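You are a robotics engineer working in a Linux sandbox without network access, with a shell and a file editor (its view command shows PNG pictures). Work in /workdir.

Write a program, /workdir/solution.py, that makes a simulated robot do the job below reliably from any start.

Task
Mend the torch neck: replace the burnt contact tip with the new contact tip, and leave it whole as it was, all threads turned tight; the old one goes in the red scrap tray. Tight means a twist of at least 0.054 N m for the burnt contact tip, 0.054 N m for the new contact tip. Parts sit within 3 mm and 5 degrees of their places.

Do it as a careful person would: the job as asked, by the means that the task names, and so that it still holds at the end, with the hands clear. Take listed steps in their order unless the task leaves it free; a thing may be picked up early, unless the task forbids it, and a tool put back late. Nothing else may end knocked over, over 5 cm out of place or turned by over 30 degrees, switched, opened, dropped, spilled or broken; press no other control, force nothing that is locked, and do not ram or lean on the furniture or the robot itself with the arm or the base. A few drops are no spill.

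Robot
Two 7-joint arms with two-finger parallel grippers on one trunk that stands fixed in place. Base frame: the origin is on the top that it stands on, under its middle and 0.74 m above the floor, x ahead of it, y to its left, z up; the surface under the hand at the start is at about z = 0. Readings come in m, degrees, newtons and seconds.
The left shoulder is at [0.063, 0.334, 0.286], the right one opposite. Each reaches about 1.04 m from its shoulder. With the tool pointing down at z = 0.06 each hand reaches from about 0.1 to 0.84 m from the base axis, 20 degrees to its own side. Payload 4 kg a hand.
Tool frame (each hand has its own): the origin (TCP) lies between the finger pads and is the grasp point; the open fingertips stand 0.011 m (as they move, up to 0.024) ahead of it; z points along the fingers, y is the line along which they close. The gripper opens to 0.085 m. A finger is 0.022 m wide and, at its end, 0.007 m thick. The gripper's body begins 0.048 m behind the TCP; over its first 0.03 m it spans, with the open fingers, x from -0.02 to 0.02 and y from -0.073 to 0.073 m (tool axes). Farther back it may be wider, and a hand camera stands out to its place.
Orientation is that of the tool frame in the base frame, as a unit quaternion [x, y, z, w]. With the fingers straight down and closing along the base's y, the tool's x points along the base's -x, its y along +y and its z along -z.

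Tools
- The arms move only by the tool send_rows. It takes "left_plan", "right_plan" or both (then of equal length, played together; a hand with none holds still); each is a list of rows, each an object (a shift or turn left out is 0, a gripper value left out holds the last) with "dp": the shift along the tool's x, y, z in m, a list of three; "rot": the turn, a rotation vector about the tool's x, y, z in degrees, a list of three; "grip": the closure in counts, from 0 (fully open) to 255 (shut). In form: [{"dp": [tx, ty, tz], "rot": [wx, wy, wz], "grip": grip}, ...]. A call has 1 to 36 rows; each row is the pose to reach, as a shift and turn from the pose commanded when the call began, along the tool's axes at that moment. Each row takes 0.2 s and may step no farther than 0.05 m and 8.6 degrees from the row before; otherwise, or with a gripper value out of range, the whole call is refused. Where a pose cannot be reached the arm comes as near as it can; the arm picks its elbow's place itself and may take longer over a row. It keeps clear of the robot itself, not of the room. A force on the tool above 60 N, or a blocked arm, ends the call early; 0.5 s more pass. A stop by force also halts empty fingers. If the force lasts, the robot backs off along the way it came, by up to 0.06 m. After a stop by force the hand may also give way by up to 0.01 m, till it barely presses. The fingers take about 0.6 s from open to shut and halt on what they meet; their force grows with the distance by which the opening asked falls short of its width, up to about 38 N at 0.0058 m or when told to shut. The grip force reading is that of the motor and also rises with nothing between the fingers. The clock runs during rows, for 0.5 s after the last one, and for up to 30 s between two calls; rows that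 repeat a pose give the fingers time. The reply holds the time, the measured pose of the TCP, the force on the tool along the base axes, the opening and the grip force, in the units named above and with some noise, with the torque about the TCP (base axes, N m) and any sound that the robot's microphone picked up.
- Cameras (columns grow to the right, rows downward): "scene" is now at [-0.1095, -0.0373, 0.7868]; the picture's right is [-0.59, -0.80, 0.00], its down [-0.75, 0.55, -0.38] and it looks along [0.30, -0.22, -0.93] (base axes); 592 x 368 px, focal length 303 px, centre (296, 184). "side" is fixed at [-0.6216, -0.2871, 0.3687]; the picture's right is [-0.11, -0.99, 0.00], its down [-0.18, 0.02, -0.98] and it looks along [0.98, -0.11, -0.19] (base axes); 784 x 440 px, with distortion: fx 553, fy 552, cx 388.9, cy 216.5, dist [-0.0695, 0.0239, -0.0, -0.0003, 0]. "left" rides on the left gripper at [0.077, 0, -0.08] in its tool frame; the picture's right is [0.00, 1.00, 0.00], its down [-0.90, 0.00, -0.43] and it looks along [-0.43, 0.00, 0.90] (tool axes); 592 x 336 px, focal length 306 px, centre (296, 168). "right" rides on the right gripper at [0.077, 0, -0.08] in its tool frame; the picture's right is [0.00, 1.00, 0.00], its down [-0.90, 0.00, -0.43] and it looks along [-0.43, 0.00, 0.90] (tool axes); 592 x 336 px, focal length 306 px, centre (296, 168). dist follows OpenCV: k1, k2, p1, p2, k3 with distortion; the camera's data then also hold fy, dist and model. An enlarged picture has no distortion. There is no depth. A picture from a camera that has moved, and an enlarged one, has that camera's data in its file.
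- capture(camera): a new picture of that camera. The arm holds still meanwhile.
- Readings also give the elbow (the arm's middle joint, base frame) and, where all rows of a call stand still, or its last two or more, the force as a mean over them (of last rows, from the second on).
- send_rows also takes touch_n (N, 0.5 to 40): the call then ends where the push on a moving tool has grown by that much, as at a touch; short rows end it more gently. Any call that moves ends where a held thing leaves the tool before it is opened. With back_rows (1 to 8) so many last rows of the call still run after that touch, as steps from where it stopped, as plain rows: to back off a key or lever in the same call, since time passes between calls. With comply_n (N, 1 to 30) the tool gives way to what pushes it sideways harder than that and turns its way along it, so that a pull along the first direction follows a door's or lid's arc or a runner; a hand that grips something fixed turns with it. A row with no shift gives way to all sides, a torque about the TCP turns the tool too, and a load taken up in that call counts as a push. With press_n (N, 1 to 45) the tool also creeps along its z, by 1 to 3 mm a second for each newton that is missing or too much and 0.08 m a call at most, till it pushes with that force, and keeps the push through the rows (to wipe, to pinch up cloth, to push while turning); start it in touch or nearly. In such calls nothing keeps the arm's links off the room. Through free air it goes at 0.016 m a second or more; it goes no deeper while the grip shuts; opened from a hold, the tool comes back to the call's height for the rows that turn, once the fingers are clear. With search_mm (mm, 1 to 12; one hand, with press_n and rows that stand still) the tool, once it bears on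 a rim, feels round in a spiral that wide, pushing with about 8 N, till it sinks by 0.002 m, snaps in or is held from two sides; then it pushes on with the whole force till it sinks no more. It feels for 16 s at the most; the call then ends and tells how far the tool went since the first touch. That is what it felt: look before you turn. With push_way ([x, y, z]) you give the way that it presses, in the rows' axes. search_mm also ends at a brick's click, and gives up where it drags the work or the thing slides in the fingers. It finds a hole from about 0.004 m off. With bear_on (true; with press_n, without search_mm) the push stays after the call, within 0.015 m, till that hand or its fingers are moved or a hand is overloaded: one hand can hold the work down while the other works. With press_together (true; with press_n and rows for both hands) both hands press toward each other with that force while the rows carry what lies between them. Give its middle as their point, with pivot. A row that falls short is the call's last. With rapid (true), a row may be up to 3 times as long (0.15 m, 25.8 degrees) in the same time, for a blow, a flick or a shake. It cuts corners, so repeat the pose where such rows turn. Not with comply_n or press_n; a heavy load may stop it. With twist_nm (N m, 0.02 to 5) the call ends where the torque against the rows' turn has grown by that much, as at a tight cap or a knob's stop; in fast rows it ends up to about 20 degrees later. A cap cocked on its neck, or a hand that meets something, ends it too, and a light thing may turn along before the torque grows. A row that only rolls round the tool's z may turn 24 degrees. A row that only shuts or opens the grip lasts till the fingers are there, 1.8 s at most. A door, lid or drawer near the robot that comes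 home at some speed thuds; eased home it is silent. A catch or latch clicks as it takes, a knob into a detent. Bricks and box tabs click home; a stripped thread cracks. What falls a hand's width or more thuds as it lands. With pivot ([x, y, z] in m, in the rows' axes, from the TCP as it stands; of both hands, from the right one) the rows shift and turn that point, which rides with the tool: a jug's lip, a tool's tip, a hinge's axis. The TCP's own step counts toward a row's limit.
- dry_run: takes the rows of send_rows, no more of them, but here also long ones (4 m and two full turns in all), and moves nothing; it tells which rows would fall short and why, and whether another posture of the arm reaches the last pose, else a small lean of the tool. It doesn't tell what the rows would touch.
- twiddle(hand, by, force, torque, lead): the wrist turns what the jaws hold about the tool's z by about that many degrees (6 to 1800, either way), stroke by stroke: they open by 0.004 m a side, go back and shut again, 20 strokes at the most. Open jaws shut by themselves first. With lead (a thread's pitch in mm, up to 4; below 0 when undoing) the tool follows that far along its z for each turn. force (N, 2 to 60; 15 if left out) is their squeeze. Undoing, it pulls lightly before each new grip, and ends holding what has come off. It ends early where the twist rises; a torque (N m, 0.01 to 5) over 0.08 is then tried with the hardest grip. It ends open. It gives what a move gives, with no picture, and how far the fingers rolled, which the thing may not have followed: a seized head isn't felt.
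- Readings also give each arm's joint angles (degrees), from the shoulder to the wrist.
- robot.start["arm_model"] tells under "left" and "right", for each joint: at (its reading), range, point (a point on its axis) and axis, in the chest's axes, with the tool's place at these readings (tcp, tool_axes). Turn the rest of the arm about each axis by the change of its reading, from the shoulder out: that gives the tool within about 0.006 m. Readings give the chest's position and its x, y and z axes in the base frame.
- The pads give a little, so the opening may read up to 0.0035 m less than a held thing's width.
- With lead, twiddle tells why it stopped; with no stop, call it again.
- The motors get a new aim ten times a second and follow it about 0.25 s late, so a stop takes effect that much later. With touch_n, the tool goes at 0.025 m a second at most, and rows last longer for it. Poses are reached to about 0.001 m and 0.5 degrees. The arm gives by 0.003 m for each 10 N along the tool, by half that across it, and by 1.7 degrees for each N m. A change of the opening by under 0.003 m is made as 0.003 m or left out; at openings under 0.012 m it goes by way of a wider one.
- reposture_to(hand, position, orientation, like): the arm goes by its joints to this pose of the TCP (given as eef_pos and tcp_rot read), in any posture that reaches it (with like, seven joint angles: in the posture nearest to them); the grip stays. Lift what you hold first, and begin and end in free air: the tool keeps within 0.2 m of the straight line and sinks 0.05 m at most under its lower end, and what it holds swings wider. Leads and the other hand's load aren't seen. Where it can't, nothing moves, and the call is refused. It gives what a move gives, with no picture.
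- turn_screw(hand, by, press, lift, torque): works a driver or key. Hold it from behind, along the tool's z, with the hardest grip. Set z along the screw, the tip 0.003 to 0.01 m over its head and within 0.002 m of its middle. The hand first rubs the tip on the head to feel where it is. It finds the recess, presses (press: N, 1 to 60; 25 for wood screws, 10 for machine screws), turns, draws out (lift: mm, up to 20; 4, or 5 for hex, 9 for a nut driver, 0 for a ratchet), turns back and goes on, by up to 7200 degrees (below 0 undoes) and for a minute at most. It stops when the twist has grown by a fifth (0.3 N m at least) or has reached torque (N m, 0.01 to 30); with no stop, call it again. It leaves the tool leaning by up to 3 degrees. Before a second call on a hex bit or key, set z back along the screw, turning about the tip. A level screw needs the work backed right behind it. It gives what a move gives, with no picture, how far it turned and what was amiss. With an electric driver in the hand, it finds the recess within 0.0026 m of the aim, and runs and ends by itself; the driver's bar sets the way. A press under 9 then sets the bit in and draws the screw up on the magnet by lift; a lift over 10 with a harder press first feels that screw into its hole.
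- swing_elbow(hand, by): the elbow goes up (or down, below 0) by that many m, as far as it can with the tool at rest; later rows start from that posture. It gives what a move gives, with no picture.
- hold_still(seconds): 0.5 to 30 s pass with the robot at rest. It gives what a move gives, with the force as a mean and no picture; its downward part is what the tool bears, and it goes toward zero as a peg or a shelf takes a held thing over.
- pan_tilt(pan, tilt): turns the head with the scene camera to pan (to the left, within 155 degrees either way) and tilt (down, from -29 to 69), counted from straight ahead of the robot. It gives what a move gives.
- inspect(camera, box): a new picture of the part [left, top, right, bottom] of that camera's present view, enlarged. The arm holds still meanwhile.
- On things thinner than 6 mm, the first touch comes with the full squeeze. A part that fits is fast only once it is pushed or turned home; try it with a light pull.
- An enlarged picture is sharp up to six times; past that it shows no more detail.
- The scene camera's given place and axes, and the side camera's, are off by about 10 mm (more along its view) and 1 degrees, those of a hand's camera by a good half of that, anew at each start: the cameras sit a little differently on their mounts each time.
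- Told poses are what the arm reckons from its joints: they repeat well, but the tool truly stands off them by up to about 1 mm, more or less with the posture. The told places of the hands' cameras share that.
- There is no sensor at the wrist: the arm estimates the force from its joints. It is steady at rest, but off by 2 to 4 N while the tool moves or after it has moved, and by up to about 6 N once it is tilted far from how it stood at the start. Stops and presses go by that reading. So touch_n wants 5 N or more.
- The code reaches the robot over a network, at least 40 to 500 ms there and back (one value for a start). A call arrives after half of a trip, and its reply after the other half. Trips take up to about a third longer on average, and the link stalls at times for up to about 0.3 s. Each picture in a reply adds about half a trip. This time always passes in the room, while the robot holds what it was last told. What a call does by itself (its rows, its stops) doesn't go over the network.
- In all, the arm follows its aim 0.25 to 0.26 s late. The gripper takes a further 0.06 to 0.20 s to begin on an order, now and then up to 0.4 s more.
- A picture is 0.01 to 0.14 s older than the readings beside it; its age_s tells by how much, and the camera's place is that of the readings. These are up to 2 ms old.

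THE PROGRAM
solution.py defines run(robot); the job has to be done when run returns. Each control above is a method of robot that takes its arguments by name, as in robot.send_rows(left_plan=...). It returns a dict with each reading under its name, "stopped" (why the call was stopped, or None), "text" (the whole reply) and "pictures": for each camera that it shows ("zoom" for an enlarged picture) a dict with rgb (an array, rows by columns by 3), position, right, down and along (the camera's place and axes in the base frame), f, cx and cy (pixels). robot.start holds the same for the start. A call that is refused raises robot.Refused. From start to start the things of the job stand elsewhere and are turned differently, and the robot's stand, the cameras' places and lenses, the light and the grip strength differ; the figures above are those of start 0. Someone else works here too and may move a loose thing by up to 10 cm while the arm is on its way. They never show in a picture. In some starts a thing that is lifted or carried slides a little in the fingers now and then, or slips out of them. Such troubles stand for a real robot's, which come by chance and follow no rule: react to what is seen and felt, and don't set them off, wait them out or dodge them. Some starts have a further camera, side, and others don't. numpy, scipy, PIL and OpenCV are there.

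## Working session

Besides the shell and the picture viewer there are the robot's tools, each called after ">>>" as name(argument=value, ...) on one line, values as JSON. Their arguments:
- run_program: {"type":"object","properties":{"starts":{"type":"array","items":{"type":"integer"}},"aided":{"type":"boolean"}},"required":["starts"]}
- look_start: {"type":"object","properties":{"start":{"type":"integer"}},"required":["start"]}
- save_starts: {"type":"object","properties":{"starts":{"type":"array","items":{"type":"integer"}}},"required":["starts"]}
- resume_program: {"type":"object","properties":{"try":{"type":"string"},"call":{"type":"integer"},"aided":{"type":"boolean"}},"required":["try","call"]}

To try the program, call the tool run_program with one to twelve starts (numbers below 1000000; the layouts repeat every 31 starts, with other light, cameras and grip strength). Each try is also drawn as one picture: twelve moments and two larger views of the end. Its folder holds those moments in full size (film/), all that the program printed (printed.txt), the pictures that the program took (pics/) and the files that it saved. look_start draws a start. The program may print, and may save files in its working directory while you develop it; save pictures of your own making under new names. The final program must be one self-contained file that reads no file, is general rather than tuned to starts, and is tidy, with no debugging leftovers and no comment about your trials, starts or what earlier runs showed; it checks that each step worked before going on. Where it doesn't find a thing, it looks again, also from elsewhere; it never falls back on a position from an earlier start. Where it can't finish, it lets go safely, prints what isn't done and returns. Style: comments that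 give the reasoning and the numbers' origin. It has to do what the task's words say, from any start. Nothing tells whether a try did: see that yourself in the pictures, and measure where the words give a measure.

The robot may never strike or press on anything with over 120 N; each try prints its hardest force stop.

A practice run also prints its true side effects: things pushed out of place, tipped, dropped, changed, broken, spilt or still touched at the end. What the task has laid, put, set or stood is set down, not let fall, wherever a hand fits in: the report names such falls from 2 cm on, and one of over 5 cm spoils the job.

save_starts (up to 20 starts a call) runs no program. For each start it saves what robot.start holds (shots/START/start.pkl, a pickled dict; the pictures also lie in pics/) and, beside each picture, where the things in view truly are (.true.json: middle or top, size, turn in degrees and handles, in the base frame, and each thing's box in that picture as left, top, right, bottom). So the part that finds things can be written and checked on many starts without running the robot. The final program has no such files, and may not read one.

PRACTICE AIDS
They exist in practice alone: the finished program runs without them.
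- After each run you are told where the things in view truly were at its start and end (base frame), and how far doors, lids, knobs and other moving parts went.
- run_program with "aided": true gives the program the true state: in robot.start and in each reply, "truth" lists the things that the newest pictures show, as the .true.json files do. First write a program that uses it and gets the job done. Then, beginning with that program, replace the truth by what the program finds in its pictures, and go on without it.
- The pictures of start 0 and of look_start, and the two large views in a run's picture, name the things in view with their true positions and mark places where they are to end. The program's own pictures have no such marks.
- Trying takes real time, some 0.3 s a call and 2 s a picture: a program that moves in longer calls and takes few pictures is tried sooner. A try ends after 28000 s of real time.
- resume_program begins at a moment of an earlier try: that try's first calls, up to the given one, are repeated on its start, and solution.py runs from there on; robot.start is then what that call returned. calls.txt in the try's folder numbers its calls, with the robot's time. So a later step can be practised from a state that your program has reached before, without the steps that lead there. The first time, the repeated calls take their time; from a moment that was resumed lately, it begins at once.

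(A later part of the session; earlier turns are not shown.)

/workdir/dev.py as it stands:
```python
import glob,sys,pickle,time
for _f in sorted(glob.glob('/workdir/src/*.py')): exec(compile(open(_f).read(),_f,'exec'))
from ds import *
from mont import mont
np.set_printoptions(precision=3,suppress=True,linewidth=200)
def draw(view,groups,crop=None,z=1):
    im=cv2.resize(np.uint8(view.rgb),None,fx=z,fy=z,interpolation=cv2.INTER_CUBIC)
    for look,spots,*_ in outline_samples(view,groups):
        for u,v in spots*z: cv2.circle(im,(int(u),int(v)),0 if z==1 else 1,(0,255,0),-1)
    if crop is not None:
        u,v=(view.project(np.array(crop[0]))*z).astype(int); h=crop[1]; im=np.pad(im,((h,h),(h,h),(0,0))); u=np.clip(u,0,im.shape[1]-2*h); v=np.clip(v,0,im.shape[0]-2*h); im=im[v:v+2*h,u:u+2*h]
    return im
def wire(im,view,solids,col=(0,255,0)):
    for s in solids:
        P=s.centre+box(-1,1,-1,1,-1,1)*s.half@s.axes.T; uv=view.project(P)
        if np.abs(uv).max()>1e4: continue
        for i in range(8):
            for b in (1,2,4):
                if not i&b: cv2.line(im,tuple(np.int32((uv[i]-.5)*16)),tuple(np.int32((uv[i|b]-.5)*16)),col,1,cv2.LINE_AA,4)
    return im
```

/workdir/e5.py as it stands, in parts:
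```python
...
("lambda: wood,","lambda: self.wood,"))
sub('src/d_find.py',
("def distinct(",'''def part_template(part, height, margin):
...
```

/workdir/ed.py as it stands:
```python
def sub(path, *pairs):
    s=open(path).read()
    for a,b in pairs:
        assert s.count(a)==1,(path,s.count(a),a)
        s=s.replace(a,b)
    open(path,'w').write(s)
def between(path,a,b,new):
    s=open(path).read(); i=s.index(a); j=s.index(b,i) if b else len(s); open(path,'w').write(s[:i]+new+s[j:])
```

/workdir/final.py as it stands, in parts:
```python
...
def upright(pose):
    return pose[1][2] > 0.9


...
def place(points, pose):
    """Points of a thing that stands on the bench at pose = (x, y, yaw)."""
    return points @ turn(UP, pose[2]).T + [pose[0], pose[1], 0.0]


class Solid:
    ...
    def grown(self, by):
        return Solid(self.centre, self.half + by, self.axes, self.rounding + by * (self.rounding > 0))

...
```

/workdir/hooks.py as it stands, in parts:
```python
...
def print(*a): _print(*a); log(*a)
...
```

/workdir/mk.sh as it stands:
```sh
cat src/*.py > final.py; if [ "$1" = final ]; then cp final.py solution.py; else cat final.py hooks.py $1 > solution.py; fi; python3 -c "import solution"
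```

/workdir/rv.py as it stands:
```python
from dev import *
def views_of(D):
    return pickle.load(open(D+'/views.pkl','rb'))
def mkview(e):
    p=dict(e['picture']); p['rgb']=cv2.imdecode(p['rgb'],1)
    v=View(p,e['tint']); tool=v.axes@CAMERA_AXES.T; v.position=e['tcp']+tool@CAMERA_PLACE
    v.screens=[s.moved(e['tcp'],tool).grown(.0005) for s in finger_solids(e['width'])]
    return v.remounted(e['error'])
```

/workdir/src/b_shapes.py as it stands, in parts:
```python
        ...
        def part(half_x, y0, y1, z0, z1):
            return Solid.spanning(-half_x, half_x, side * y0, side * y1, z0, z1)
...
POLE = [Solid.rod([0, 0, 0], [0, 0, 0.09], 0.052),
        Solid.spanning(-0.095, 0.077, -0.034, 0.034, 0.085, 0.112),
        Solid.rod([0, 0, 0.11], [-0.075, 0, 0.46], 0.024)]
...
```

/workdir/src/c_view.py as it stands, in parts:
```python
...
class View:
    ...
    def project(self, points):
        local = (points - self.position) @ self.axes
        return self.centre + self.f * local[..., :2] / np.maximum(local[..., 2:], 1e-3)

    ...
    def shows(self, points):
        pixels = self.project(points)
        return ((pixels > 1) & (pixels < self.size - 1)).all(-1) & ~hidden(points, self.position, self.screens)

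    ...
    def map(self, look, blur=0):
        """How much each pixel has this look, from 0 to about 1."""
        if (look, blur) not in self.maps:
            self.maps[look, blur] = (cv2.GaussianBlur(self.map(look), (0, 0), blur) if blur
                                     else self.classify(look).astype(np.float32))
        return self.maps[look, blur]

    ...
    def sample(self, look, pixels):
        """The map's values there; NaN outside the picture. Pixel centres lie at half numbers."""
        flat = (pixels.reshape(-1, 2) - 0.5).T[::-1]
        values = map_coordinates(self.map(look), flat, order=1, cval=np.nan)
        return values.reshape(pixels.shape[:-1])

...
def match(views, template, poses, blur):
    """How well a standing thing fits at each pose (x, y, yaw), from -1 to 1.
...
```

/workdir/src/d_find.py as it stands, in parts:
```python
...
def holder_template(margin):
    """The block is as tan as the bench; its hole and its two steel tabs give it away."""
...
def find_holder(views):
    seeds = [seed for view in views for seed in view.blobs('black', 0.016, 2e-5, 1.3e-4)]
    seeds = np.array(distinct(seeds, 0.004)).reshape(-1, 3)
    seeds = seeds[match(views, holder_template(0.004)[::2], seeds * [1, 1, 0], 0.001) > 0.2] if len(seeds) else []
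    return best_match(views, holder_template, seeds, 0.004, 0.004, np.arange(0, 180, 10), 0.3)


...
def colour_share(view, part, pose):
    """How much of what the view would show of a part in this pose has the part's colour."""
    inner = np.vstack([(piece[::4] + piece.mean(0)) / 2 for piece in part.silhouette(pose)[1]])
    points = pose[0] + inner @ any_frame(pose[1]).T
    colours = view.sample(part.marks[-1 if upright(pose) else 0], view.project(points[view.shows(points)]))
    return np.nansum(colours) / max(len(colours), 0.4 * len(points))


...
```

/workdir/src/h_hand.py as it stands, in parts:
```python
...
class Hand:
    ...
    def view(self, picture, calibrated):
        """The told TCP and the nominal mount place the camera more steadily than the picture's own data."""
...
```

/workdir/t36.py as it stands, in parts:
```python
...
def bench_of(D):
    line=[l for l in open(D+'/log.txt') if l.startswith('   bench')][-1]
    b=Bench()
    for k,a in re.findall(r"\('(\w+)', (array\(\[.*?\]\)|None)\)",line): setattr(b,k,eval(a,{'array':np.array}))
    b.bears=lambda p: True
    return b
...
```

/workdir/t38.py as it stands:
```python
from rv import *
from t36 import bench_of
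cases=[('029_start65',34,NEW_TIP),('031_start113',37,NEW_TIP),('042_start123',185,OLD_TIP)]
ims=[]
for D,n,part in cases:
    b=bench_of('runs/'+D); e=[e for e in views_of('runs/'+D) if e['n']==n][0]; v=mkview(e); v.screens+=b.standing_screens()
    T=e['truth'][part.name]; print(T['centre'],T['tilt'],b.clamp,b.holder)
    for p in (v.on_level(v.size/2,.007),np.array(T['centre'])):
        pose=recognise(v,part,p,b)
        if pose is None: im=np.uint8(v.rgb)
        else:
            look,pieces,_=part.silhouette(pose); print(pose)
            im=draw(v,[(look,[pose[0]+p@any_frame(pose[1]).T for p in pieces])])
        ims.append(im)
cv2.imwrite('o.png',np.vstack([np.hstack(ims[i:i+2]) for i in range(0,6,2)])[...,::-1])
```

```bash
cd /workdir && export OMP_NUM_THREADS=1 OPENBLAS_NUM_THREADS=1; time python3 t37.py 2>&1 | cut -c1-1000; cat > t40.py <<'EOF'
from rv import *
import os
from multiprocessing import Pool
from t36 import bench_of
def one(D):
    try: b=bench_of(D)
    except IndexError: return []
    V=views_of(D); T=V[0]['truth']['torch nozzle']; true=place(np.array([.16,.02,0]),[*T['centre'][:2],T['yaw']]); out=[]
    for e in V[6:]:
        if e['picture']['f']>350: continue
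        v=mkview(e); v.screens+=[s.grown(.002) for s in POLE]; t0=time.time(); h=find_holder([v]); dt=time.time()-t0
        vis=v.shows(true[None]+[0,0,.016])[0] and (true-v.position)@v.axes[:,2]>0
        out.append((D[5:],e['n'],bool(vis),None if h is None else round(1e3*np.linalg.norm(h[:2]-true[:2])),dt))
    return out[:40]
if __name__=='__main__':
    Ds=[D for D in sorted(glob.glob('runs/042_*')+glob.glob('runs/03[01]_*')) if os.path.exists(D+'/views.pkl')]
    with Pool(2) as P: R=sum(P.map(one,Ds,1),[])
    print(len(R),'vis',sum(r[2] for r in R),'found',sum(r[3] is not None and r[3]<8 for r in R),'false',[r[:4] for r in R if r[3] is not None and r[3]>=8],'time',np.mean([r[4] for r in R]))
EOF
python3 t40.py
```

```text
time 0.4609686609686609
bur 17 good
  missed [('030_start73', 127)]
  false [('042_start118', 196, 'bur', False, 69, 96, 0, 0.6), ('042_start118', 297, 'bur', False, 69, 97, 0, 0.6), ('042_start122', 214, 'bur', True, 7, 95, 98, 0.6)]
new 105 good
  missed []
  false []
noz 13 good
  missed [('030_start81', 268)]
  false [('029_start72', 493, 'noz', True, 6, 90, 90, 0.3)]
427 vis 162 found 161 false [('030_start73', 53, True, 375), ('030_start74', 298, False, 519), ('030_start74', 310, False, 526), ('030_start74', 365, False, 40), ('030_start74', 368, False, 572), ('030_start75', 119, False, 35), ('030_start77', 51, False, 36), ('030_start77', 95, False, 159), ('030_start77', 117, False, 705), ('030_start77', 122, False, 552), ('030_start77', 148, False, 169), ('030_start77', 179, False, 686), ('030_start77', 233, False, 46), ('030_start77', 252, False, 672), ('030_start78', 115, False, 668), ('030_start78', 156, False, 139), ('030_start79', 398, False, 671), ('030_start79', 451, False, 583), ('030_start80', 52, False, 301), ('030_start80', 104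, False, 37), ('030_start80', 116, False, 273), ('030_start80', 141, False, 36), ('030_start80', 194, False, 269), ('030_start80', 214, False, 274), ('030_start80', 239, False, 37), ('030_start81', 259, False, 272), ('030_start81', 266, False, 655), ('031_start108', 126, False, 311), ('031_start109', 38, False, 40), ('031_start111', 94, False, 35), ('031_start116', 126, False, 339), ('031_start117', 121, False, 218), ('042_start118', 127, False, 274), ('042_start118', 204, False, 296), ('042_start120', 305, False, 48), ('042_start122', 135, False, 702), ('042_start122', 154, False, 670), ('042_start122', 200, False, 676), ('042_start123', 183, False, 131)] time 0.030980758979672292
real	1m23.115s
user	2m42.327s
sys	0m0.523s
```

```bash
cd /workdir && export OMP_NUM_THREADS=1 OPENBLAS_NUM_THREADS=1; sed -i 's/h=find_holder(\[v\]); dt=time.time()-t0/h=find_holder([v]); dt=0 if h is None else round(float(match([v],holder_template(.003),h[None],.0018)[0]),2)/' t40.py; cat >> t40.py <<'EOF'
    print('true',np.percentile([r[4] for r in R if r[3] is not None and r[3]<8],[0,5,10,25,50]),'false',sorted(r[4] for r in R if r[3] is not None and r[3]>=8)[-10:])
EOF
python3 t40.py | tail -1; sed -i "s/^cases=.*/cases=[('042_start118',196,OLD_TIP),('042_start122',214,OLD_TIP),('030_start81',268,NOZZLE)]/; s/for p in (v.on_level(v.size\/2,.007),np.array(T\['centre'\])):/for p in (v.on_level(v.size\/2,.007),):/; s/^        ims.append(im)/        ims+=[im,cv2.cvtColor(np.uint8(255*v.map(part.marks[0])),cv2.COLOR_GRAY2RGB)]/" t38.py; python3 t38.py
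```

```text
true [0.35 0.44 0.49 0.58 0.69] false [0.38, 0.38, 0.38, 0.38, 0.38, 0.38, 0.39, 0.39, 0.39, 0.4]
[0.12, -0.181, 0.067] 0 [ 0.11  -0.155 89.601] [0.092 0.004 1.25 ]
(array([ 0.145, -0.139,  0.018]), array([-0.012,  0.994, -0.107]))
[-0.033, -0.192, 0.008] 98 [  0.025  -0.18  134.944] [ 0.152 -0.278 42.5  ]
(array([-0.038, -0.196,  0.008]), array([-0.966,  0.245, -0.086]))Traceback (most recent call last):
  File "/workdir/t38.py", line 7, in <module>
    T=e['truth'][part.name]; print(T['centre'],T['tilt'],b.clamp,b.holder)
      ~~~~~~~~~~^^^^^^^^^^^
KeyError: 'nozzle'
```

View /workdir/o.png

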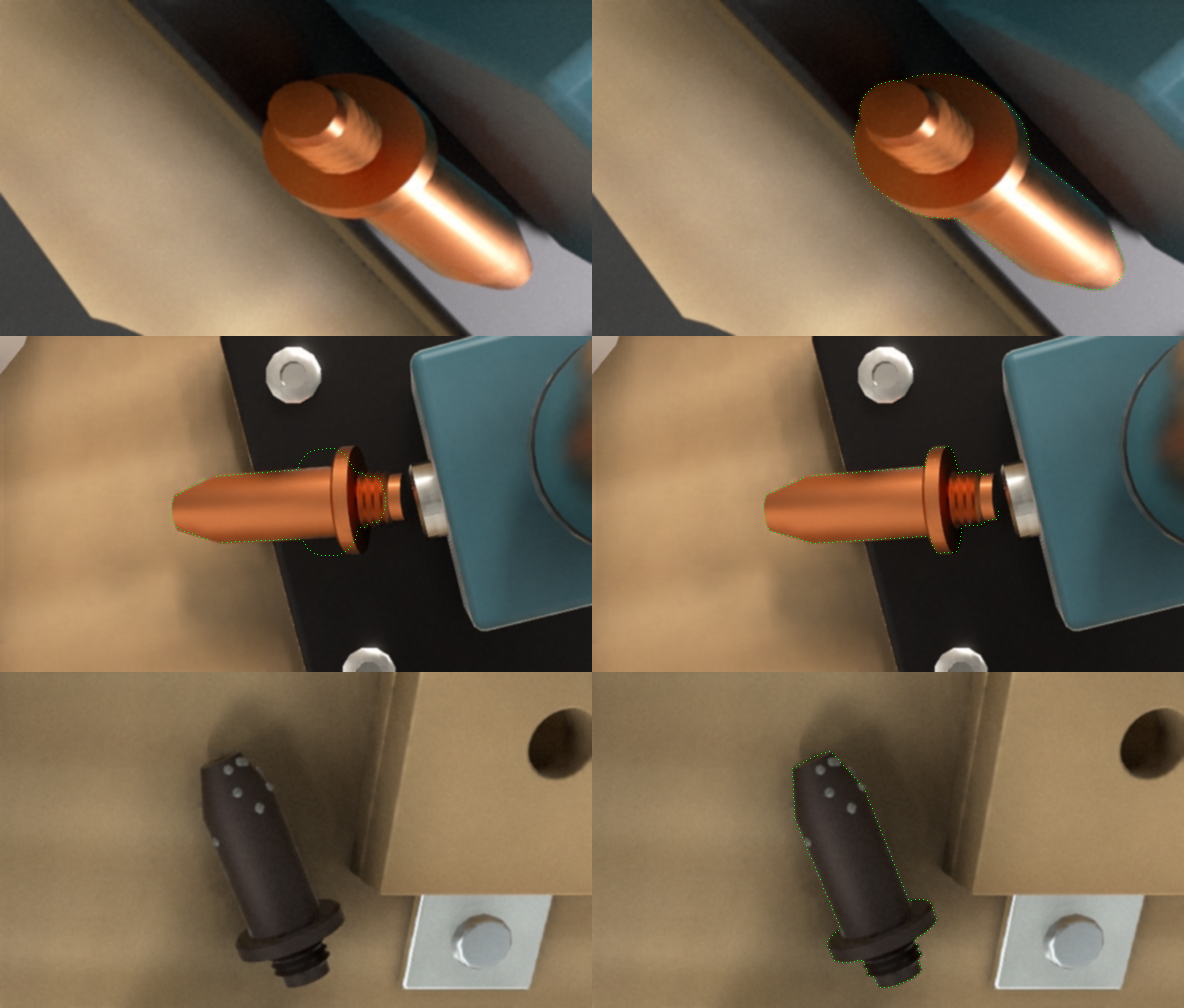

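```bash
cd /workdir && export OMP_NUM_THREADS=1 OPENBLAS_NUM_THREADS=1; sed -i "s/T=e\['truth'\]\[part.name\]/T=e['truth'][part.name.replace('nozzle','torch nozzle')]/" t38.py; python3 t38.py >/dev/null; cat > t41.py <<'EOF'
from rv import *
import os
out=[]
for D in sorted(glob.glob('runs/042_*')+glob.glob('runs/03[01]_*')+glob.glob('runs/02[89]_*')):
    if not os.path.exists(D+'/views.pkl'): continue
    V=views_of(D); T=V[0]['truth']['torch nozzle']; true=place(np.array([.16,.02,0]),[*T['centre'][:2],T['yaw']])
    if len(V)<7: continue
    vs=[mkview(dict(e,error=V[6]['error'])) for e in V[0:6:2]]; h=find_holder(vs)
    out.append('None' if h is None else f"{match(vs,holder_template(.003),h[None],.0018)[0]:.2f}"+('F' if np.linalg.norm(h[:2]-true[:2])>.01 else ''))
print(*out)
EOF
python3 t41.py
```

```text
0.75 0.68 0.77 0.63 0.81 0.63 0.59 0.82 0.51 0.84 0.66 0.69 0.75 0.54 0.53 0.75 0.84 0.75 0.83 0.60 0.73 0.57 0.51 0.73 0.78 0.86 0.66 0.65 0.73 0.74 0.73 0.63 0.79 0.55 0.63 None 0.64 0.59 0.56
```

View /workdir/o.png

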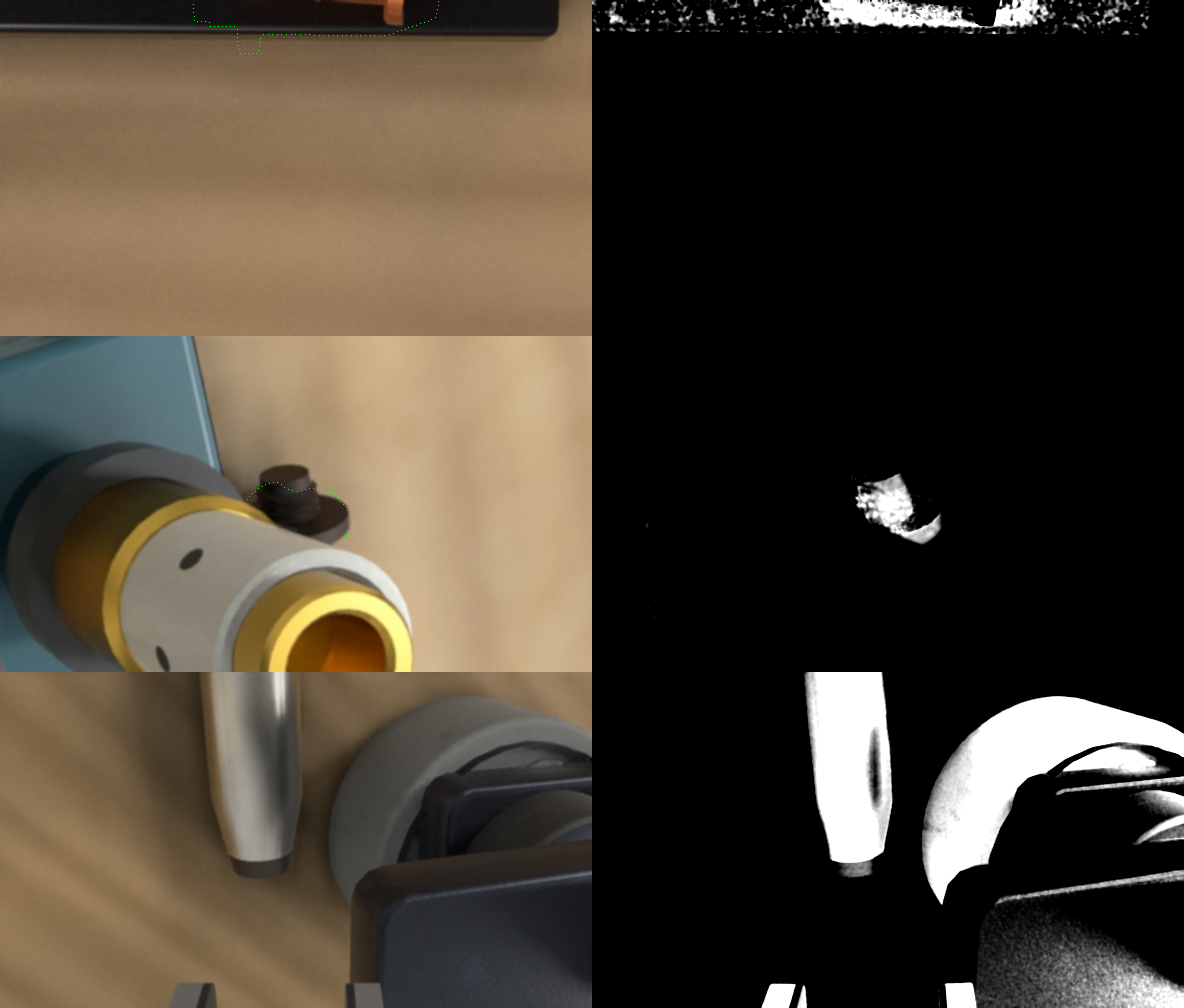

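```bash
cd /workdir && export OMP_NUM_THREADS=1 OPENBLAS_NUM_THREADS=1; python3 - <<'EOF'
from ed import *
sub('src/d_find.py',("np.arange(0, 180, 10), 0.3)","np.arange(0, 180, 10), 0.45)"),
('''    """How much of what the view would show of a part in this pose has the part's colour."""''','''    """How much of a part in this pose is in sight, and has the part's colour there."""'''),
('''    colours = view.sample(part.marks[-1 if upright(pose) else 0], view.project(points[view.shows(points)]))
    return np.nansum(colours) / max(len(colours), 0.4 * len(points))
''','''    colours = view.sample(part.marks[-1 if upright(pose) else 0], view.project(points))
    return np.mean(np.nan_to_num(colours) * view.shows(points))
'''))
EOF
python3 t37.py 2>&1 | cut -c1-600; cat fake.py
```

```text
time 0.495156695156695
bur 16 good
  missed [('030_start73', 127), ('042_start122', 149), ('042_start122', 214)]
  false []
new 105 good
  missed []
  false []
noz 13 good
  missed [('030_start81', 268)]
  false [('029_start72', 493, 'noz', True, 6, 90, 90, 0.4)]
from t11 import *
import io,contextlib as cl_
class Fake:
    class Refused(Exception): pass
    def __init__(s,start,K):
        s.start,s.K=start,K; s.q=np.radians(start['left_joint angles']); s.w=.085; s.job=None; s.legs=0; s.dist=0
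        s.tcp,s.tool=(x[0] for x in K.forward(s.q)[:2])
    def reply(s,stopped=None,text=''):
        return {'stopped':stopped,'text':text,'left_eef_pos':list(s.tcp),'left_tcp_rot':list(Rotation.from_matrix(s.tool).as_quat()),'left_joint angles':list(np.degrees(s.q)),'left_gripper_width':s.w}
    def hold_still(s,seconds): return s.reply()
    def reposture_to(s,hand,position,orientation,like):
        s.dist+=np.abs(np.radians(like)-s.q).max(); s.legs+=1
        s.q=np.radians(like); s.tcp=np.array(position); s.tool=Rotation.from_quat(orientation).as_matrix(); return s.reply()
    def ends(s,plan):
        return np.array([s.tcp+s.tool@r.get('dp',[0,0,0]) for r in plan]),np.array([s.tool@Rotation.from_rotvec(r.get('rot',[0,0,0]),degrees=True).as_matrix() for r in plan])
    def dry_run(s,left_plan):
        q,sl=s.K.posture(*s.ends(left_plan),s.q[2]); return {'text':'every row is in reach' if sl.min()>0 else 'no'}
    def send_rows(s,left_plan,**o):
        assert len(left_plan)<=36
        if 'grip' in left_plan[-1]:
            g=left_plan[-1]['grip']; s.w=.085*(1-g/255) if g<255 else s.next_w; return s.reply()
        P,R=s.ends(left_plan); s.tcp,s.tool=P[-1],R[-1]; st=None; h=s.job.hand
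        if 'touch_n' in o and h.part:
            h.tcp,h.tool=s.tcp,s.tool; pose=h.part_pose(); low=min(x.skin(.003)[:,2].min() for x in h.part.solids_at(pose))
            fl=s.job.bench.floor_at(pose[0][None]*[1,1,0])[0] if not s.job.bench.over_neck(pose) else {NOZZLE:NOZZLE_SEAT}.get(h.part,TIP_LOOSE)
            if low<fl: s.tcp=s.tcp+(fl-low)*UP; st='touch'
        q,sl=s.K.posture(s.tcp[None],s.tool[None],s.q[2])
        if sl[0]<0: print('   !! slide out of reach',np.degrees(q[0]).round())
        s.q=q[0]; return s.reply(st)
    def twiddle(s,hand,by,lead,**o):
        s.tool=s.tool@turn(UP,by); q,sl=s.K.posture(s.tcp[None],s.tool[None],s.q[2]); s.q=q[0]; s.spans.append(by)
        return s.reply(None,'fingers rolled: 100 stopped: come off its thread rose to the torque')
def simulate(s,tip=None,seed=0,verbose=False,prepare=None):
    rng=np.random.default_rng(seed); K,b=bench_of(s); st=pickle.load(open(f'shots/{s%31}/start.pkl','rb'))
    robot=Fake(st,K); robot.spans=[]; job=Job(robot); robot.job=job; sc=job.scout; job.bench=sc.bench=b; sc.hand=hand=Hand(robot,'left',b); notes=[]
    true={NEW_TIP:tip or tips[s],NOZZLE:NOZZLE.standing(b.clamp,NOZZLE_SEAT),OLD_TIP:OLD_TIP.standing(b.clamp,TIP_SEAT)}
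    b.parts[NOZZLE]=true[NOZZLE]; b.parts[OLD_TIP]=true[OLD_TIP]
    class V: 
        def __init__(v): v.position=hand.tcp+hand.tool@CAMERA_PLACE
    def locate(part):
        b.forget(part)
        if not b.over_neck(true[part]): hand.look_at(true[part][0]*[1,1,0],.22)
        b.parts[part]=true[part]; sc.sightings[part]=[V()]
    sc.locate=locate; sc.look_again=lambda p:None; sc.measure_hold=lambda:None; sc.is_bare=lambda p:True; sc.neck_offset=lambda *a:np.zeros(3)
    sc.tray_holds=lambda p:(hand.look_at(b.tray*[1,1,0],.22),True)[1]
    sc.check_tray=lambda *a:b.tray
    hand.overview=lambda **k:None; globals()['find_tray']=lambda v:b.tray; Job.scrap_old_tip.__globals__['find_tray']=lambda v:b.tray
    def rise(part,last): b.parts[part]=part.standing(b.clamp,part.seat); return 0.
    sc.rise_on_neck=rise
    g=hand.grasp
    def grasp(part,hold):
        robot.next_w=hold.width; notes.append(f'{part.name[:3]}{hold.slant:.0f}'); return g(part,hold)
    hand.grasp=grasp
    r=hand.release
    def release():
        part,pose=hand.part,hand.part_pose(); r()
        if not b.over_neck(pose) and not (part is NOZZLE and upright(pose)):
            if part is NEW_TIP: notes.append(f'@{pose[0][0]:.2f},{pose[0][1]:.2f},h{bearing(pose[1]):.0f},t{angle_between(pose[1],UP)-98:.0f}')
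            pose=part.lying(pose[0]+rng.normal(0,.004,3),bearing(pose[1])+rng.normal(0,6),b.floor_at)
        elif part is NOZZLE and not b.over_neck(pose): notes.append(f'@{pose[0][0]:.2f},{pose[0][1]:.2f}')
        true[part]=pose
    hand.release=release
    fails=[0]; go=hand.go
    def go2(*a):
        ok=go(*a); fails[0]+=not ok; return ok
    hand.go=go2
    t=time.time(); out=io.StringIO(); done=0
    with cl_.redirect_stdout(sys.stdout if verbose else out):
        if prepare: steps=prepare(job,true)
        else: steps=(lambda:notes.append(hand.begin_turn(*[b.clamp*[1,1,0]+.29*UP+.03*level(bearing(K.shoulder-b.clamp))]*2,.085,(130,-130,90,-90,60,-60))[1]),job.get_ready,job.take_off_nozzle,job.scrap_old_tip,job.fit_new_tip,job.refit_nozzle,job.stand_clear)
        for step in steps:
            if not job.attempt(step,3): break
            done+=1
    print(s%31,'OK ' if done==len(steps) else f'FAIL{done}',f'{time.time()-t:.0f}s gofail {fails[0]} legs {robot.legs} {np.degrees(robot.dist)/20:.0f}s',robot.spans,*notes,out.getvalue().replace('\n','|').replace('Setback:','')[:300],flush=True)
if __name__=='__main__':
    S=sorted(load_all(),key=lambda s:s%31)
    for s in S:
        if len(sys.argv)<2 or str(s%31) in sys.argv[1:] or sys.argv[1]==['even','odd'][s%31%2]: simulate(s)
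```

```bash
cd /workdir && export OMP_NUM_THREADS=1 OPENBLAS_NUM_THREADS=1; (python3 fake.py even > f0.txt 2>&1 & python3 fake.py odd > f1.txt 2>&1; wait); cat f0.txt f1.txt | sort -n | cut -c1-170; sh mk.sh
```

```text
0 OK  15s gofail 0 legs 42 75s [-120, 120] 130 noz0 @0.23,-0.28 bur0 new90 @0.22,-0.20,h120,t-0 new54 noz0 
1 OK  9s gofail 0 legs 40 71s [-150, 150] 130 noz0 @0.14,-0.04 bur0 new98 @0.19,-0.14,h0,t10 new50 noz0 
2 OK  14s gofail 0 legs 47 112s [-120, 120] 130 noz0 @0.08,-0.08 bur0 new119 @0.14,-0.19,h30,t10 new54 noz0 
3 OK  15s gofail 0 legs 47 110s [-120, 120] 130 noz0 @0.12,-0.07 bur0 new90 @0.13,-0.18,h-45,t-0 new58 noz0 
4 OK  9s gofail 0 legs 41 64s [-150, 150] 130 noz0 @0.19,-0.23 bur0 new74 @0.19,-0.12,h15,t-0 new50 noz0 
5 OK  13s gofail 0 legs 43 65s [-120, 120] 130 noz0 @0.15,-0.07 bur0 new102 @0.14,-0.18,h-15,t10 new50 noz0 
6 OK  10s gofail 0 legs 38 73s [-150, 150] 130 noz0 @0.19,-0.23 bur0 new74 @0.18,-0.05,h0,t-0 new50 noz0 
7 OK  16s gofail 0 legs 43 69s [-120, 120] 130 noz0 @0.14,-0.18 bur0 new109 @0.24,-0.32,h105,t10 new50 noz0 
8 OK  16s gofail 0 legs 44 87s [-120, 120] 130 noz0 @0.08,-0.08 bur0 new105 @0.16,-0.20,h75,t-0 new50 noz0 
9 OK  14s gofail 0 legs 42 83s [-120, 120] 130 noz0 @0.08,-0.08 bur0 new98 @0.14,-0.18,h0,t10 new50 noz0 
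10 OK  13s gofail 0 legs 37 73s [-150, 150] 130 noz0 @0.05,-0.10 bur0 new93 @0.21,0.02,h-15,t-0 new50 noz0 
11 OK  5s gofail 0 legs 32 33s [-150, 150] 130 noz0 @0.19,-0.23 bur0 new62 noz0 
12 OK  12s gofail 0 legs 51 62s [-150, 150] 130 noz0 @0.19,-0.23 bur0 new111 @0.17,-0.05,h30,t-0 new50 noz0 
13 OK  11s gofail 0 legs 42 58s [-120, 120] 130 noz0 @0.21,-0.21 bur0 new99 @0.09,-0.07,h-30,t20 new50 noz0 
14 OK  24s gofail 1 legs 46 83s [-120, 120] 130 noz0 @0.23,-0.31 bur0 new90 @-0.09,-0.15,h15,t10 new54 noz0 
15 OK  23s gofail 1 legs 46 111s [-120, 120] 130 noz0 @0.24,0.10 bur0 new90 @-0.10,-0.14,h15,t10 new54 noz0 
16 OK  23s gofail 4 legs 40 93s [-120, 120] 130 noz0 @0.12,-0.02 bur0 new98 @0.11,-0.13,h-15,t-0 new54 noz0 
17 OK  21s gofail 3 legs 41 59s [-120, 120] 130 noz0 @0.21,-0.32 bur0 new73 @0.13,-0.19,h-15,t-0 new54 noz0 
18 OK  10s gofail 0 legs 39 70s [-150, 150] 130 noz0 @0.19,-0.23 bur0 new91 @0.16,-0.03,h-15,t-0 new50 noz0 
19 OK  15s gofail 1 legs 44 78s [-120, 120] 130 noz0 @0.08,-0.08 bur0 new104 @0.18,-0.20,h90,t-0 new54 noz0 
20 OK  13s gofail 0 legs 42 59s [-120, 120] 130 noz0 @0.09,-0.08 bur0 new100 @0.14,-0.15,h-30,t-0 new50 noz0 
21 OK  14s gofail 0 legs 47 93s [-120, 120] 130 noz0 @0.08,-0.08 bur0 new113 @0.14,-0.19,h30,t-0 new54 noz0 
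22 OK  15s gofail 0 legs 45 76s [-120, 120] 130 noz0 @0.20,-0.25 bur0 new90 @0.16,-0.08,h-15,t-0 new50 noz0 
23 OK  12s gofail 0 legs 40 62s [-120, 120] 130 noz0 @0.22,-0.22 bur0 new90 @0.10,-0.11,h-15,t-0 new54 noz0 
24 OK  12s gofail 0 legs 45 72s [-150, 150] 130 noz0 @0.17,-0.18 bur0 new93 @0.19,-0.07,h-0,t-0 new50 noz0 
25 OK  13s gofail 0 legs 49 67s [-150, 150] 130 noz0 @0.19,-0.25 bur0 new90 @0.19,-0.13,h-0,t-0 new50 noz0 
27 OK  11s gofail 0 legs 43 56s [-150, 150] 130 noz0 @0.01,-0.15 bur0 new85 @0.17,-0.00,h30,t-0 new50 noz0 
28 OK  7s gofail 0 legs 39 53s [-120, 120] 130 noz0 @0.01,-0.15 bur0 new50 noz0 
29 OK  14s gofail 0 legs 51 78s [-120, 120] 130 noz0 @0.14,-0.17 bur0 new90 @0.23,-0.31,h120,t10 new58 noz0 
30 OK  8s gofail 0 legs 44 77s [-150, 150] 130 noz0 @0.16,-0.05 bur0 new98 @0.19,-0.16,h0,t10 new50 noz0 
```

>>> run_program(starts=[149,150,151,152,153,154,142,136,147,131,138,139], aided=true)

```text
start 149: the program ran to its end; ended at 519 s after 211 calls; force stops 0; side effects: none; picture: runs/043_start149/film.png
truly, at the start (base frame, m): new contact tip middle [0.139, -0.137, 0.018], turned -101.0 degrees; torch nozzle middle [0.11, -0.155, 0.103], turned 90.0 degrees; scrap top [0.123, 0.146, 0.004], turned 103.0 degrees
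truly, at the end (base frame, m): gas diffuser middle [0.11, -0.155, 0.091], turned 90.0 degrees; new contact tip middle [0.11, -0.155, 0.119], turned 63.0 degrees; torch nozzle middle [0.11, -0.155, 0.103], turned 90.0 degrees; scrap top [0.123, 0.146, 0.004], turned 103.0 degrees; clamp bar middle [0.04, -0.61, 0.007], turned 88.0 degrees; star knob middle [0.04, -0.535, 0.016], turned 90.0 degrees; red scrap tray middle [0.123, 0.146, 0.013], turned 103.0 degrees; leaflet middle [-0.213, 0.051, 0.133], turned 80.0 degrees
![118] stopped (left hand): the held thing left the tool; the commanded pose is now the measured one
Setback: the new contact tip slipped out of the fingers
The torch neck is mended.
END 518.5 s 211 calls 0 refused; cpu 18 | leaf [ 7. -3.] -0.4 tray [-1. -3.] holder None turn 1200 neck [-0.   0.7 -0. ] rise new 6.7 turn 1072 rise new 2.6 rise noz 1.3

start 150: the program ran to its end; ended at 538 s after 208 calls; force stops 0; side effects: none; picture: runs/043_start150/film.png
truly, at the start (base frame, m): new contact tip middle [0.188, -0.029, 0.008], turned 64.0 degrees; torch nozzle middle [0.11, -0.155, 0.103], turned 90.0 degrees; scrap top [0.043, 0.156, 0.004], turned 72.0 degrees
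truly, at the end (base frame, m): new contact tip middle [0.11, -0.155, 0.119], turned 14.0 degrees; torch nozzle middle [0.11, -0.155, 0.103], turned 88.0 degrees; clamp bar middle [0.04, -0.61, 0.007], turned 88.0 degrees; star knob middle [0.04, -0.535, 0.016], turned 90.0 degrees; red scrap tray middle [0.043, 0.156, 0.013], turned 72.0 degrees; leaflet middle [-0.22, 0.093, 0.133], turned 73.0 degrees
The torch neck is mended.
END 537.5 s 208 calls 0 refused; cpu 17 | leaf [ 3. -2.] 0.0 tray [-1. -1.] holder [ 1. -1.] turn 1200 laid neck [-0.  -0.2  0. ] rise new 5.4 turn 1072 rise new 1.3 rise noz 0.5

start 151: the program ran to its end; ended at 535 s after 218 calls; force stops 0; side effects: none; picture: runs/043_start151/film.png
truly, at the start (base frame, m): new contact tip middle [0.099, 0.011, 0.008], turned -18.0 degrees; torch nozzle middle [0.11, -0.105, 0.103], turned 90.0 degrees; scrap top [0.007, 0.174, 0.004], turned 90.0 degrees
truly, at the end (base frame, m): gas diffuser middle [0.11, -0.105, 0.091], turned 90.0 degrees; new contact tip middle [0.11, -0.105, 0.119], turned -2.0 degrees; torch nozzle middle [0.11, -0.105, 0.103], turned 94.0 degrees; burnt contact tip middle [0.019, 0.166, 0.012], turned 28.0 degrees; scrap top [0.007, 0.175, 0.004], turned 90.0 degrees; clamp bar middle [0.04, -0.56, 0.007], turned 88.0 degrees; star knob middle [0.04, -0.485, 0.016], turned 90.0 degrees; leaflet middle [-0.179, 0.016, 0.133], turned 84.0 degrees; red scrap tray middle [0.007, 0.175, 0.013], turned 90.0 degrees; leaflet middle [-0.289, -0.855, 0.133], turned 90.0 degrees
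The torch neck is mended.
END 534.9 s 218 calls 0 refused; cpu 17 | leaf [122. 865.] -5.5 tray [-0.  9.] holder [ 0. -2.] turn 1200 laid neck [-0.1  0.2 -0. ] rise new 5.1 turn 1072 rise new 0.8 rise noz 0.1

start 152: the program ran to its end; ended at 553 s after 200 calls; force stops 0; side effects: none; picture: runs/043_start152/film.png
truly, at the start (base frame, m): new contact tip middle [0.135, -0.036, 0.011], turned 17.0 degrees; torch nozzle middle [0.11, -0.205, 0.103], turned 90.0 degrees; scrap top [0.129, 0.169, 0.004], turned 95.0 degrees
truly, at the end (base frame, m): new contact tip middle [0.11, -0.205, 0.119], turned 47.0 degrees; torch nozzle middle [0.11, -0.205, 0.103], turned 85.0 degrees; clamp bar middle [0.04, -0.66, 0.007], turned 88.0 degrees; star knob middle [0.04, -0.585, 0.016], turned 90.0 degrees; leaflet middle [-0.185, -0.111, 0.133], turned 87.0 degrees
The torch neck is mended.
END 552.9 s 200 calls 0 refused; cpu 13 | leaf [6. 4.] -0.2 tray [ 4. -2.] holder None turn 1200 neck [ 0.2 -0.2  0. ] rise new 4.9 turn 1082 rise new 0.7 rise noz 0.5

start 153: the program ran to its end; ended at 638 s after 235 calls; force stops 0; side effects: none; picture: runs/043_start153/film.png
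truly, at the start (base frame, m): new contact tip middle [0.176, -0.364, 0.008], turned 50.0 degrees; torch nozzle middle [0.025, -0.18, 0.103], turned -45.0 degrees; scrap top [0.277, -0.398, 0.004], turned -58.0 degrees; leaflet middle [0.307, -0.148, 0.133], turned -47.0 degrees; red scrap tray middle [0.277, -0.398, 0.013], turned -58.0 degrees
truly, at the end (base frame, m): new contact tip middle [0.025, -0.18, 0.119], turned 1.0 degrees; torch nozzle middle [0.025, -0.18, 0.103], turned -43.0 degrees; scrap top [0.277, -0.398, 0.004], turned -58.0 degrees; leaflet middle [0.307, -0.148, 0.133], turned -47.0 degrees; red scrap tray middle [0.277, -0.398, 0.013], turned -58.0 degrees
![171] the left tool went since the first touch: [0.0009, -0.0004, -0.0034] stopped in row 2 (left hand): it sank and bears again, or is held from two sides; the commanded pose is now the measured one
The torch neck is mended.
END 637.5 s 235 calls 0 refused; cpu 30 | leaf [-6. -2.] -2.6 tray [  8. -12.] holder [-1. -0.] turn 1200 laid neck [-0. -0.  0.] rise new 5.3 turn 1061 rise new 0.8 rise noz 0.4

start 154: the program ran to its end; ended at 497 s after 217 calls; force stops 0; side effects: none; picture: runs/043_start154/film.png
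truly, at the start (base frame, m): new contact tip middle [0.019, -0.177, 0.008], turned -55.0 degrees; torch nozzle middle [0.11, -0.155, 0.103], turned 90.0 degrees; scrap top [0.135, 0.168, 0.004], turned 68.0 degrees
truly, at the end (base frame, m): new contact tip middle [0.11, -0.155, 0.119], turned -19.0 degrees; torch nozzle middle [0.11, -0.155, 0.103], turned 85.0 degrees; clamp bar middle [0.04, -0.61, 0.007], turned 88.0 degrees; star knob middle [0.04, -0.535, 0.016], turned 90.0 degrees; leaflet middle [-0.178, 0.003, 0.133], turned 86.0 degrees; red scrap tray middle [0.135, 0.168, 0.013], turned 68.0 degrees
The torch neck is mended.
END 496.8 s 217 calls 0 refused; cpu 17 | leaf [ 7. -1.] -0.2 tray [-1. -4.] holder [ 0. -2.] turn 1200 laid neck [ 0.1  0.4 -0. ] rise new 5.5 turn 1072 rise new 0.8 rise noz 0.5

start 142: the program ran to its end; ended at 540 s after 216 calls; force stops 0; side effects: none; picture: runs/043_start142/film.png
truly, at the start (base frame, m): new contact tip middle [0.084, 0.073, 0.008], turned -78.0 degrees; torch nozzle middle [0.11, -0.155, 0.103], turned 90.0 degrees; scrap top [0.014, 0.203, 0.004], turned 80.0 degrees
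truly, at the end (base frame, m): gas diffuser middle [0.11, -0.155, 0.091], turned 90.0 degrees; new contact tip middle [0.11, -0.155, 0.119], turned 23.0 degrees; torch nozzle middle [0.11, -0.155, 0.103], turned 86.0 degrees; burnt contact tip middle [0.027, 0.19, 0.012], turned -147.0 degrees; scrap top [0.014, 0.203, 0.004], turned 80.0 degrees; clamp bar middle [0.04, -0.61, 0.007], turned 88.0 degrees; star knob middle [0.04, -0.535, 0.016], turned 90.0 degrees; leaflet middle [-0.218, 0.001, 0.133], turned 78.0 degrees
The torch neck is mended.
END 539.4 s 216 calls 0 refused; cpu 18 | leaf [ 8. -5.] 0.8 tray [-2. -3.] holder None turn 1200 laid neck [-0.2  0.4 -0. ] rise new 5.6 turn 1062 rise new 1.7 rise noz 0.8

start 136: the program ran to its end; ended at 609 s after 236 calls; force stops 0; side effects: none; picture: runs/043_start136/film.png
truly, at the start (base frame, m): new contact tip middle [0.122, -0.023, 0.009], turned 145.0 degrees; torch nozzle middle [0.11, -0.155, 0.103], turned 90.0 degrees; scrap top [0.105, 0.153, 0.004], turned 111.0 degrees
truly, at the end (base frame, m): new contact tip middle [0.11, -0.155, 0.119], turned 0.0 degrees; torch nozzle middle [0.11, -0.155, 0.103], turned 90.0 degrees; burnt contact tip middle [0.109, 0.134, 0.012], turned 177.0 degrees; scrap top [0.104, 0.153, 0.004], turned 111.0 degrees; clamp bar middle [0.04, -0.61, 0.007], turned 88.0 degrees; star knob middle [0.04, -0.535, 0.016], turned 90.0 degrees; red scrap tray middle [0.104, 0.153, 0.013], turned 111.0 degrees
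![146] stopped in row 2 (left hand): the held thing left the tool; the commanded pose is now the measured one
Setback: the new contact tip slipped out of the fingers
The torch neck is mended.
END 608.8 s 236 calls 0 refused; cpu 21 | leaf [14.  5.] 0.0 tray [2. 1.] holder [ 1. -1.] turn 1200 laid neck [-0.2  0.7 -0. ] rise new 6.1 turn 1071 rise new 1.8 rise noz 0.6

start 147: the program ran to its end; ended at 710 s after 277 calls; force stops 0; side effects: none; picture: runs/043_start147/film.png
truly, at the start (base frame, m): new contact tip middle [0.031, -0.105, 0.011], turned 3.0 degrees; torch nozzle middle [0.025, -0.18, 0.103], turned -45.0 degrees; scrap top [0.28, -0.445, 0.004], turned -24.0 degrees; leaflet middle [0.275, -0.028, 0.133], turned -48.0 degrees; red scrap tray middle [0.28, -0.445, 0.013], turned -24.0 degrees
truly, at the end (base frame, m): gas diffuser middle [0.025, -0.18, 0.091], turned -45.0 degrees; new contact tip middle [0.025, -0.18, 0.119], turned -64.0 degrees; torch nozzle middle [0.025, -0.18, 0.103], turned -45.0 degrees; burnt contact tip middle [0.279, -0.426, 0.012], turned -165.0 degrees; scrap top [0.28, -0.445, 0.004], turned -24.0 degrees; leaflet middle [0.275, -0.028, 0.133], turned -48.0 degrees; red scrap tray middle [0.28, -0.445, 0.013], turned -24.0 degrees
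Setback: the new contact tip is no longer where it was
![214] the left tool went since the first touch: [0.0017, 0.0006, -0.0014]
The torch neck is mended.
END 710.0 s 277 calls 0 refused; cpu 29 | leaf [-2. -6.] -0.8 tray None holder [-0.  0.] turn 1200 laid neck [ 0.  -0.1  0. ] rise new 4.6 turn 1082 rise new 0.4 rise noz 0.1

start 131: the program ran to its end; ended at 549 s after 219 calls; force stops 0; side effects: none; picture: runs/043_start131/film.png
truly, at the start (base frame, m): new contact tip middle [0.18, -0.37, 0.008], turned -117.0 degrees; torch nozzle middle [0.025, -0.18, 0.103], turned -45.0 degrees; scrap top [0.317, -0.41, 0.004], turned -28.0 degrees; leaflet middle [0.346, -0.144, 0.133], turned -49.0 degrees; red scrap tray middle [0.317, -0.41, 0.013], turned -28.0 degrees
truly, at the end (base frame, m): new contact tip middle [0.025, -0.18, 0.119], turned 3.0 degrees; torch nozzle middle [0.025, -0.18, 0.103], turned -45.0 degrees; burnt contact tip middle [0.318, -0.394, 0.012], turned 17.0 degrees; scrap top [0.317, -0.411, 0.004], turned -28.0 degrees; leaflet middle [0.346, -0.144, 0.133], turned -49.0 degrees
The torch neck is mended.
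END 548.5 s 219 calls 0 refused; cpu 24 | leaf [-7.  4.] -1.6 tray [ 6. -4.] holder [0. 3.] turn 1080 laid neck [ 0.  -0.2  0. ] rise new 4.5 turn 1047 rise new 0.1 rise noz -0.6

start 138: the program ran to its end; ended at 635 s after 260 calls; force stops 0; side effects: none; picture: runs/043_start138/film.png
truly, at the start (base frame, m): new contact tip middle [0.052, -0.108, 0.008], turned -165.0 degrees; torch nozzle middle [0.025, -0.18, 0.103], turned -45.0 degrees; leaflet middle [0.278, -0.175, 0.133], turned -43.0 degrees; red scrap tray middle [0.181, -0.388, 0.013], turned -53.0 degrees
truly, at the end (base frame, m): new contact tip middle [0.025, -0.18, 0.119], turned 118.0 degrees; torch nozzle middle [0.025, -0.18, 0.103], turned -65.0 degrees; leaflet middle [0.278, -0.175, 0.133], turned -43.0 degrees; red scrap tray middle [0.182, -0.388, 0.013], turned -54.0 degrees
The torch neck is mended.
END 634.6 s 259 calls 1 refused; cpu 40 | leaf [-7. -3.] -1.5 tray [-8.  2.] holder [-3. -0.] turn 1080 laid laid neck [-0.1 -0.4  0. ] rise new 3.9 turn 1047 rise new 0.7 rise noz 0.1

start 139: the program ran to its end; ended at 601 s after 226 calls; force stops 0; side effects: none; picture: runs/043_start139/film.png
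truly, at the start (base frame, m): new contact tip middle [0.063, -0.107, 0.008], turned -127.0 degrees; torch nozzle middle [0.025, -0.18, 0.103], turned -45.0 degrees; scrap top [0.241, -0.402, 0.004], turned -67.0 degrees; red scrap tray middle [0.241, -0.402, 0.013], turned -67.0 degrees; leaflet middle [0.287, -0.179, 0.133], turned -46.0 degrees
truly, at the end (base frame, m): new contact tip middle [0.025, -0.18, 0.119], turned 4.0 degrees; torch nozzle middle [0.025, -0.18, 0.103], turned -41.0 degrees; scrap top [0.241, -0.403, 0.004], turned -67.0 degrees; leaflet middle [0.287, -0.179, 0.133], turned -46.0 degrees; red scrap tray middle [0.241, -0.403, 0.013], turned -67.0 degrees
![164] the left tool went since the first touch: [-0.0004, 0.0006, -0.0027] stopped in row 2 (left hand): it sank and bears again, or is held from two sides; the commanded pose is now the measured one
The torch neck is mended.
END 601.1 s 226 calls 0 refused; cpu 22 | leaf [-4.  4.] -1.2 tray [ 6. -6.] holder [-1.  1.] turn 1200 laid neck [-0.1 -0.3  0. ] rise new 4.6 turn 1048 rise new 0.6 rise noz -0.1
```

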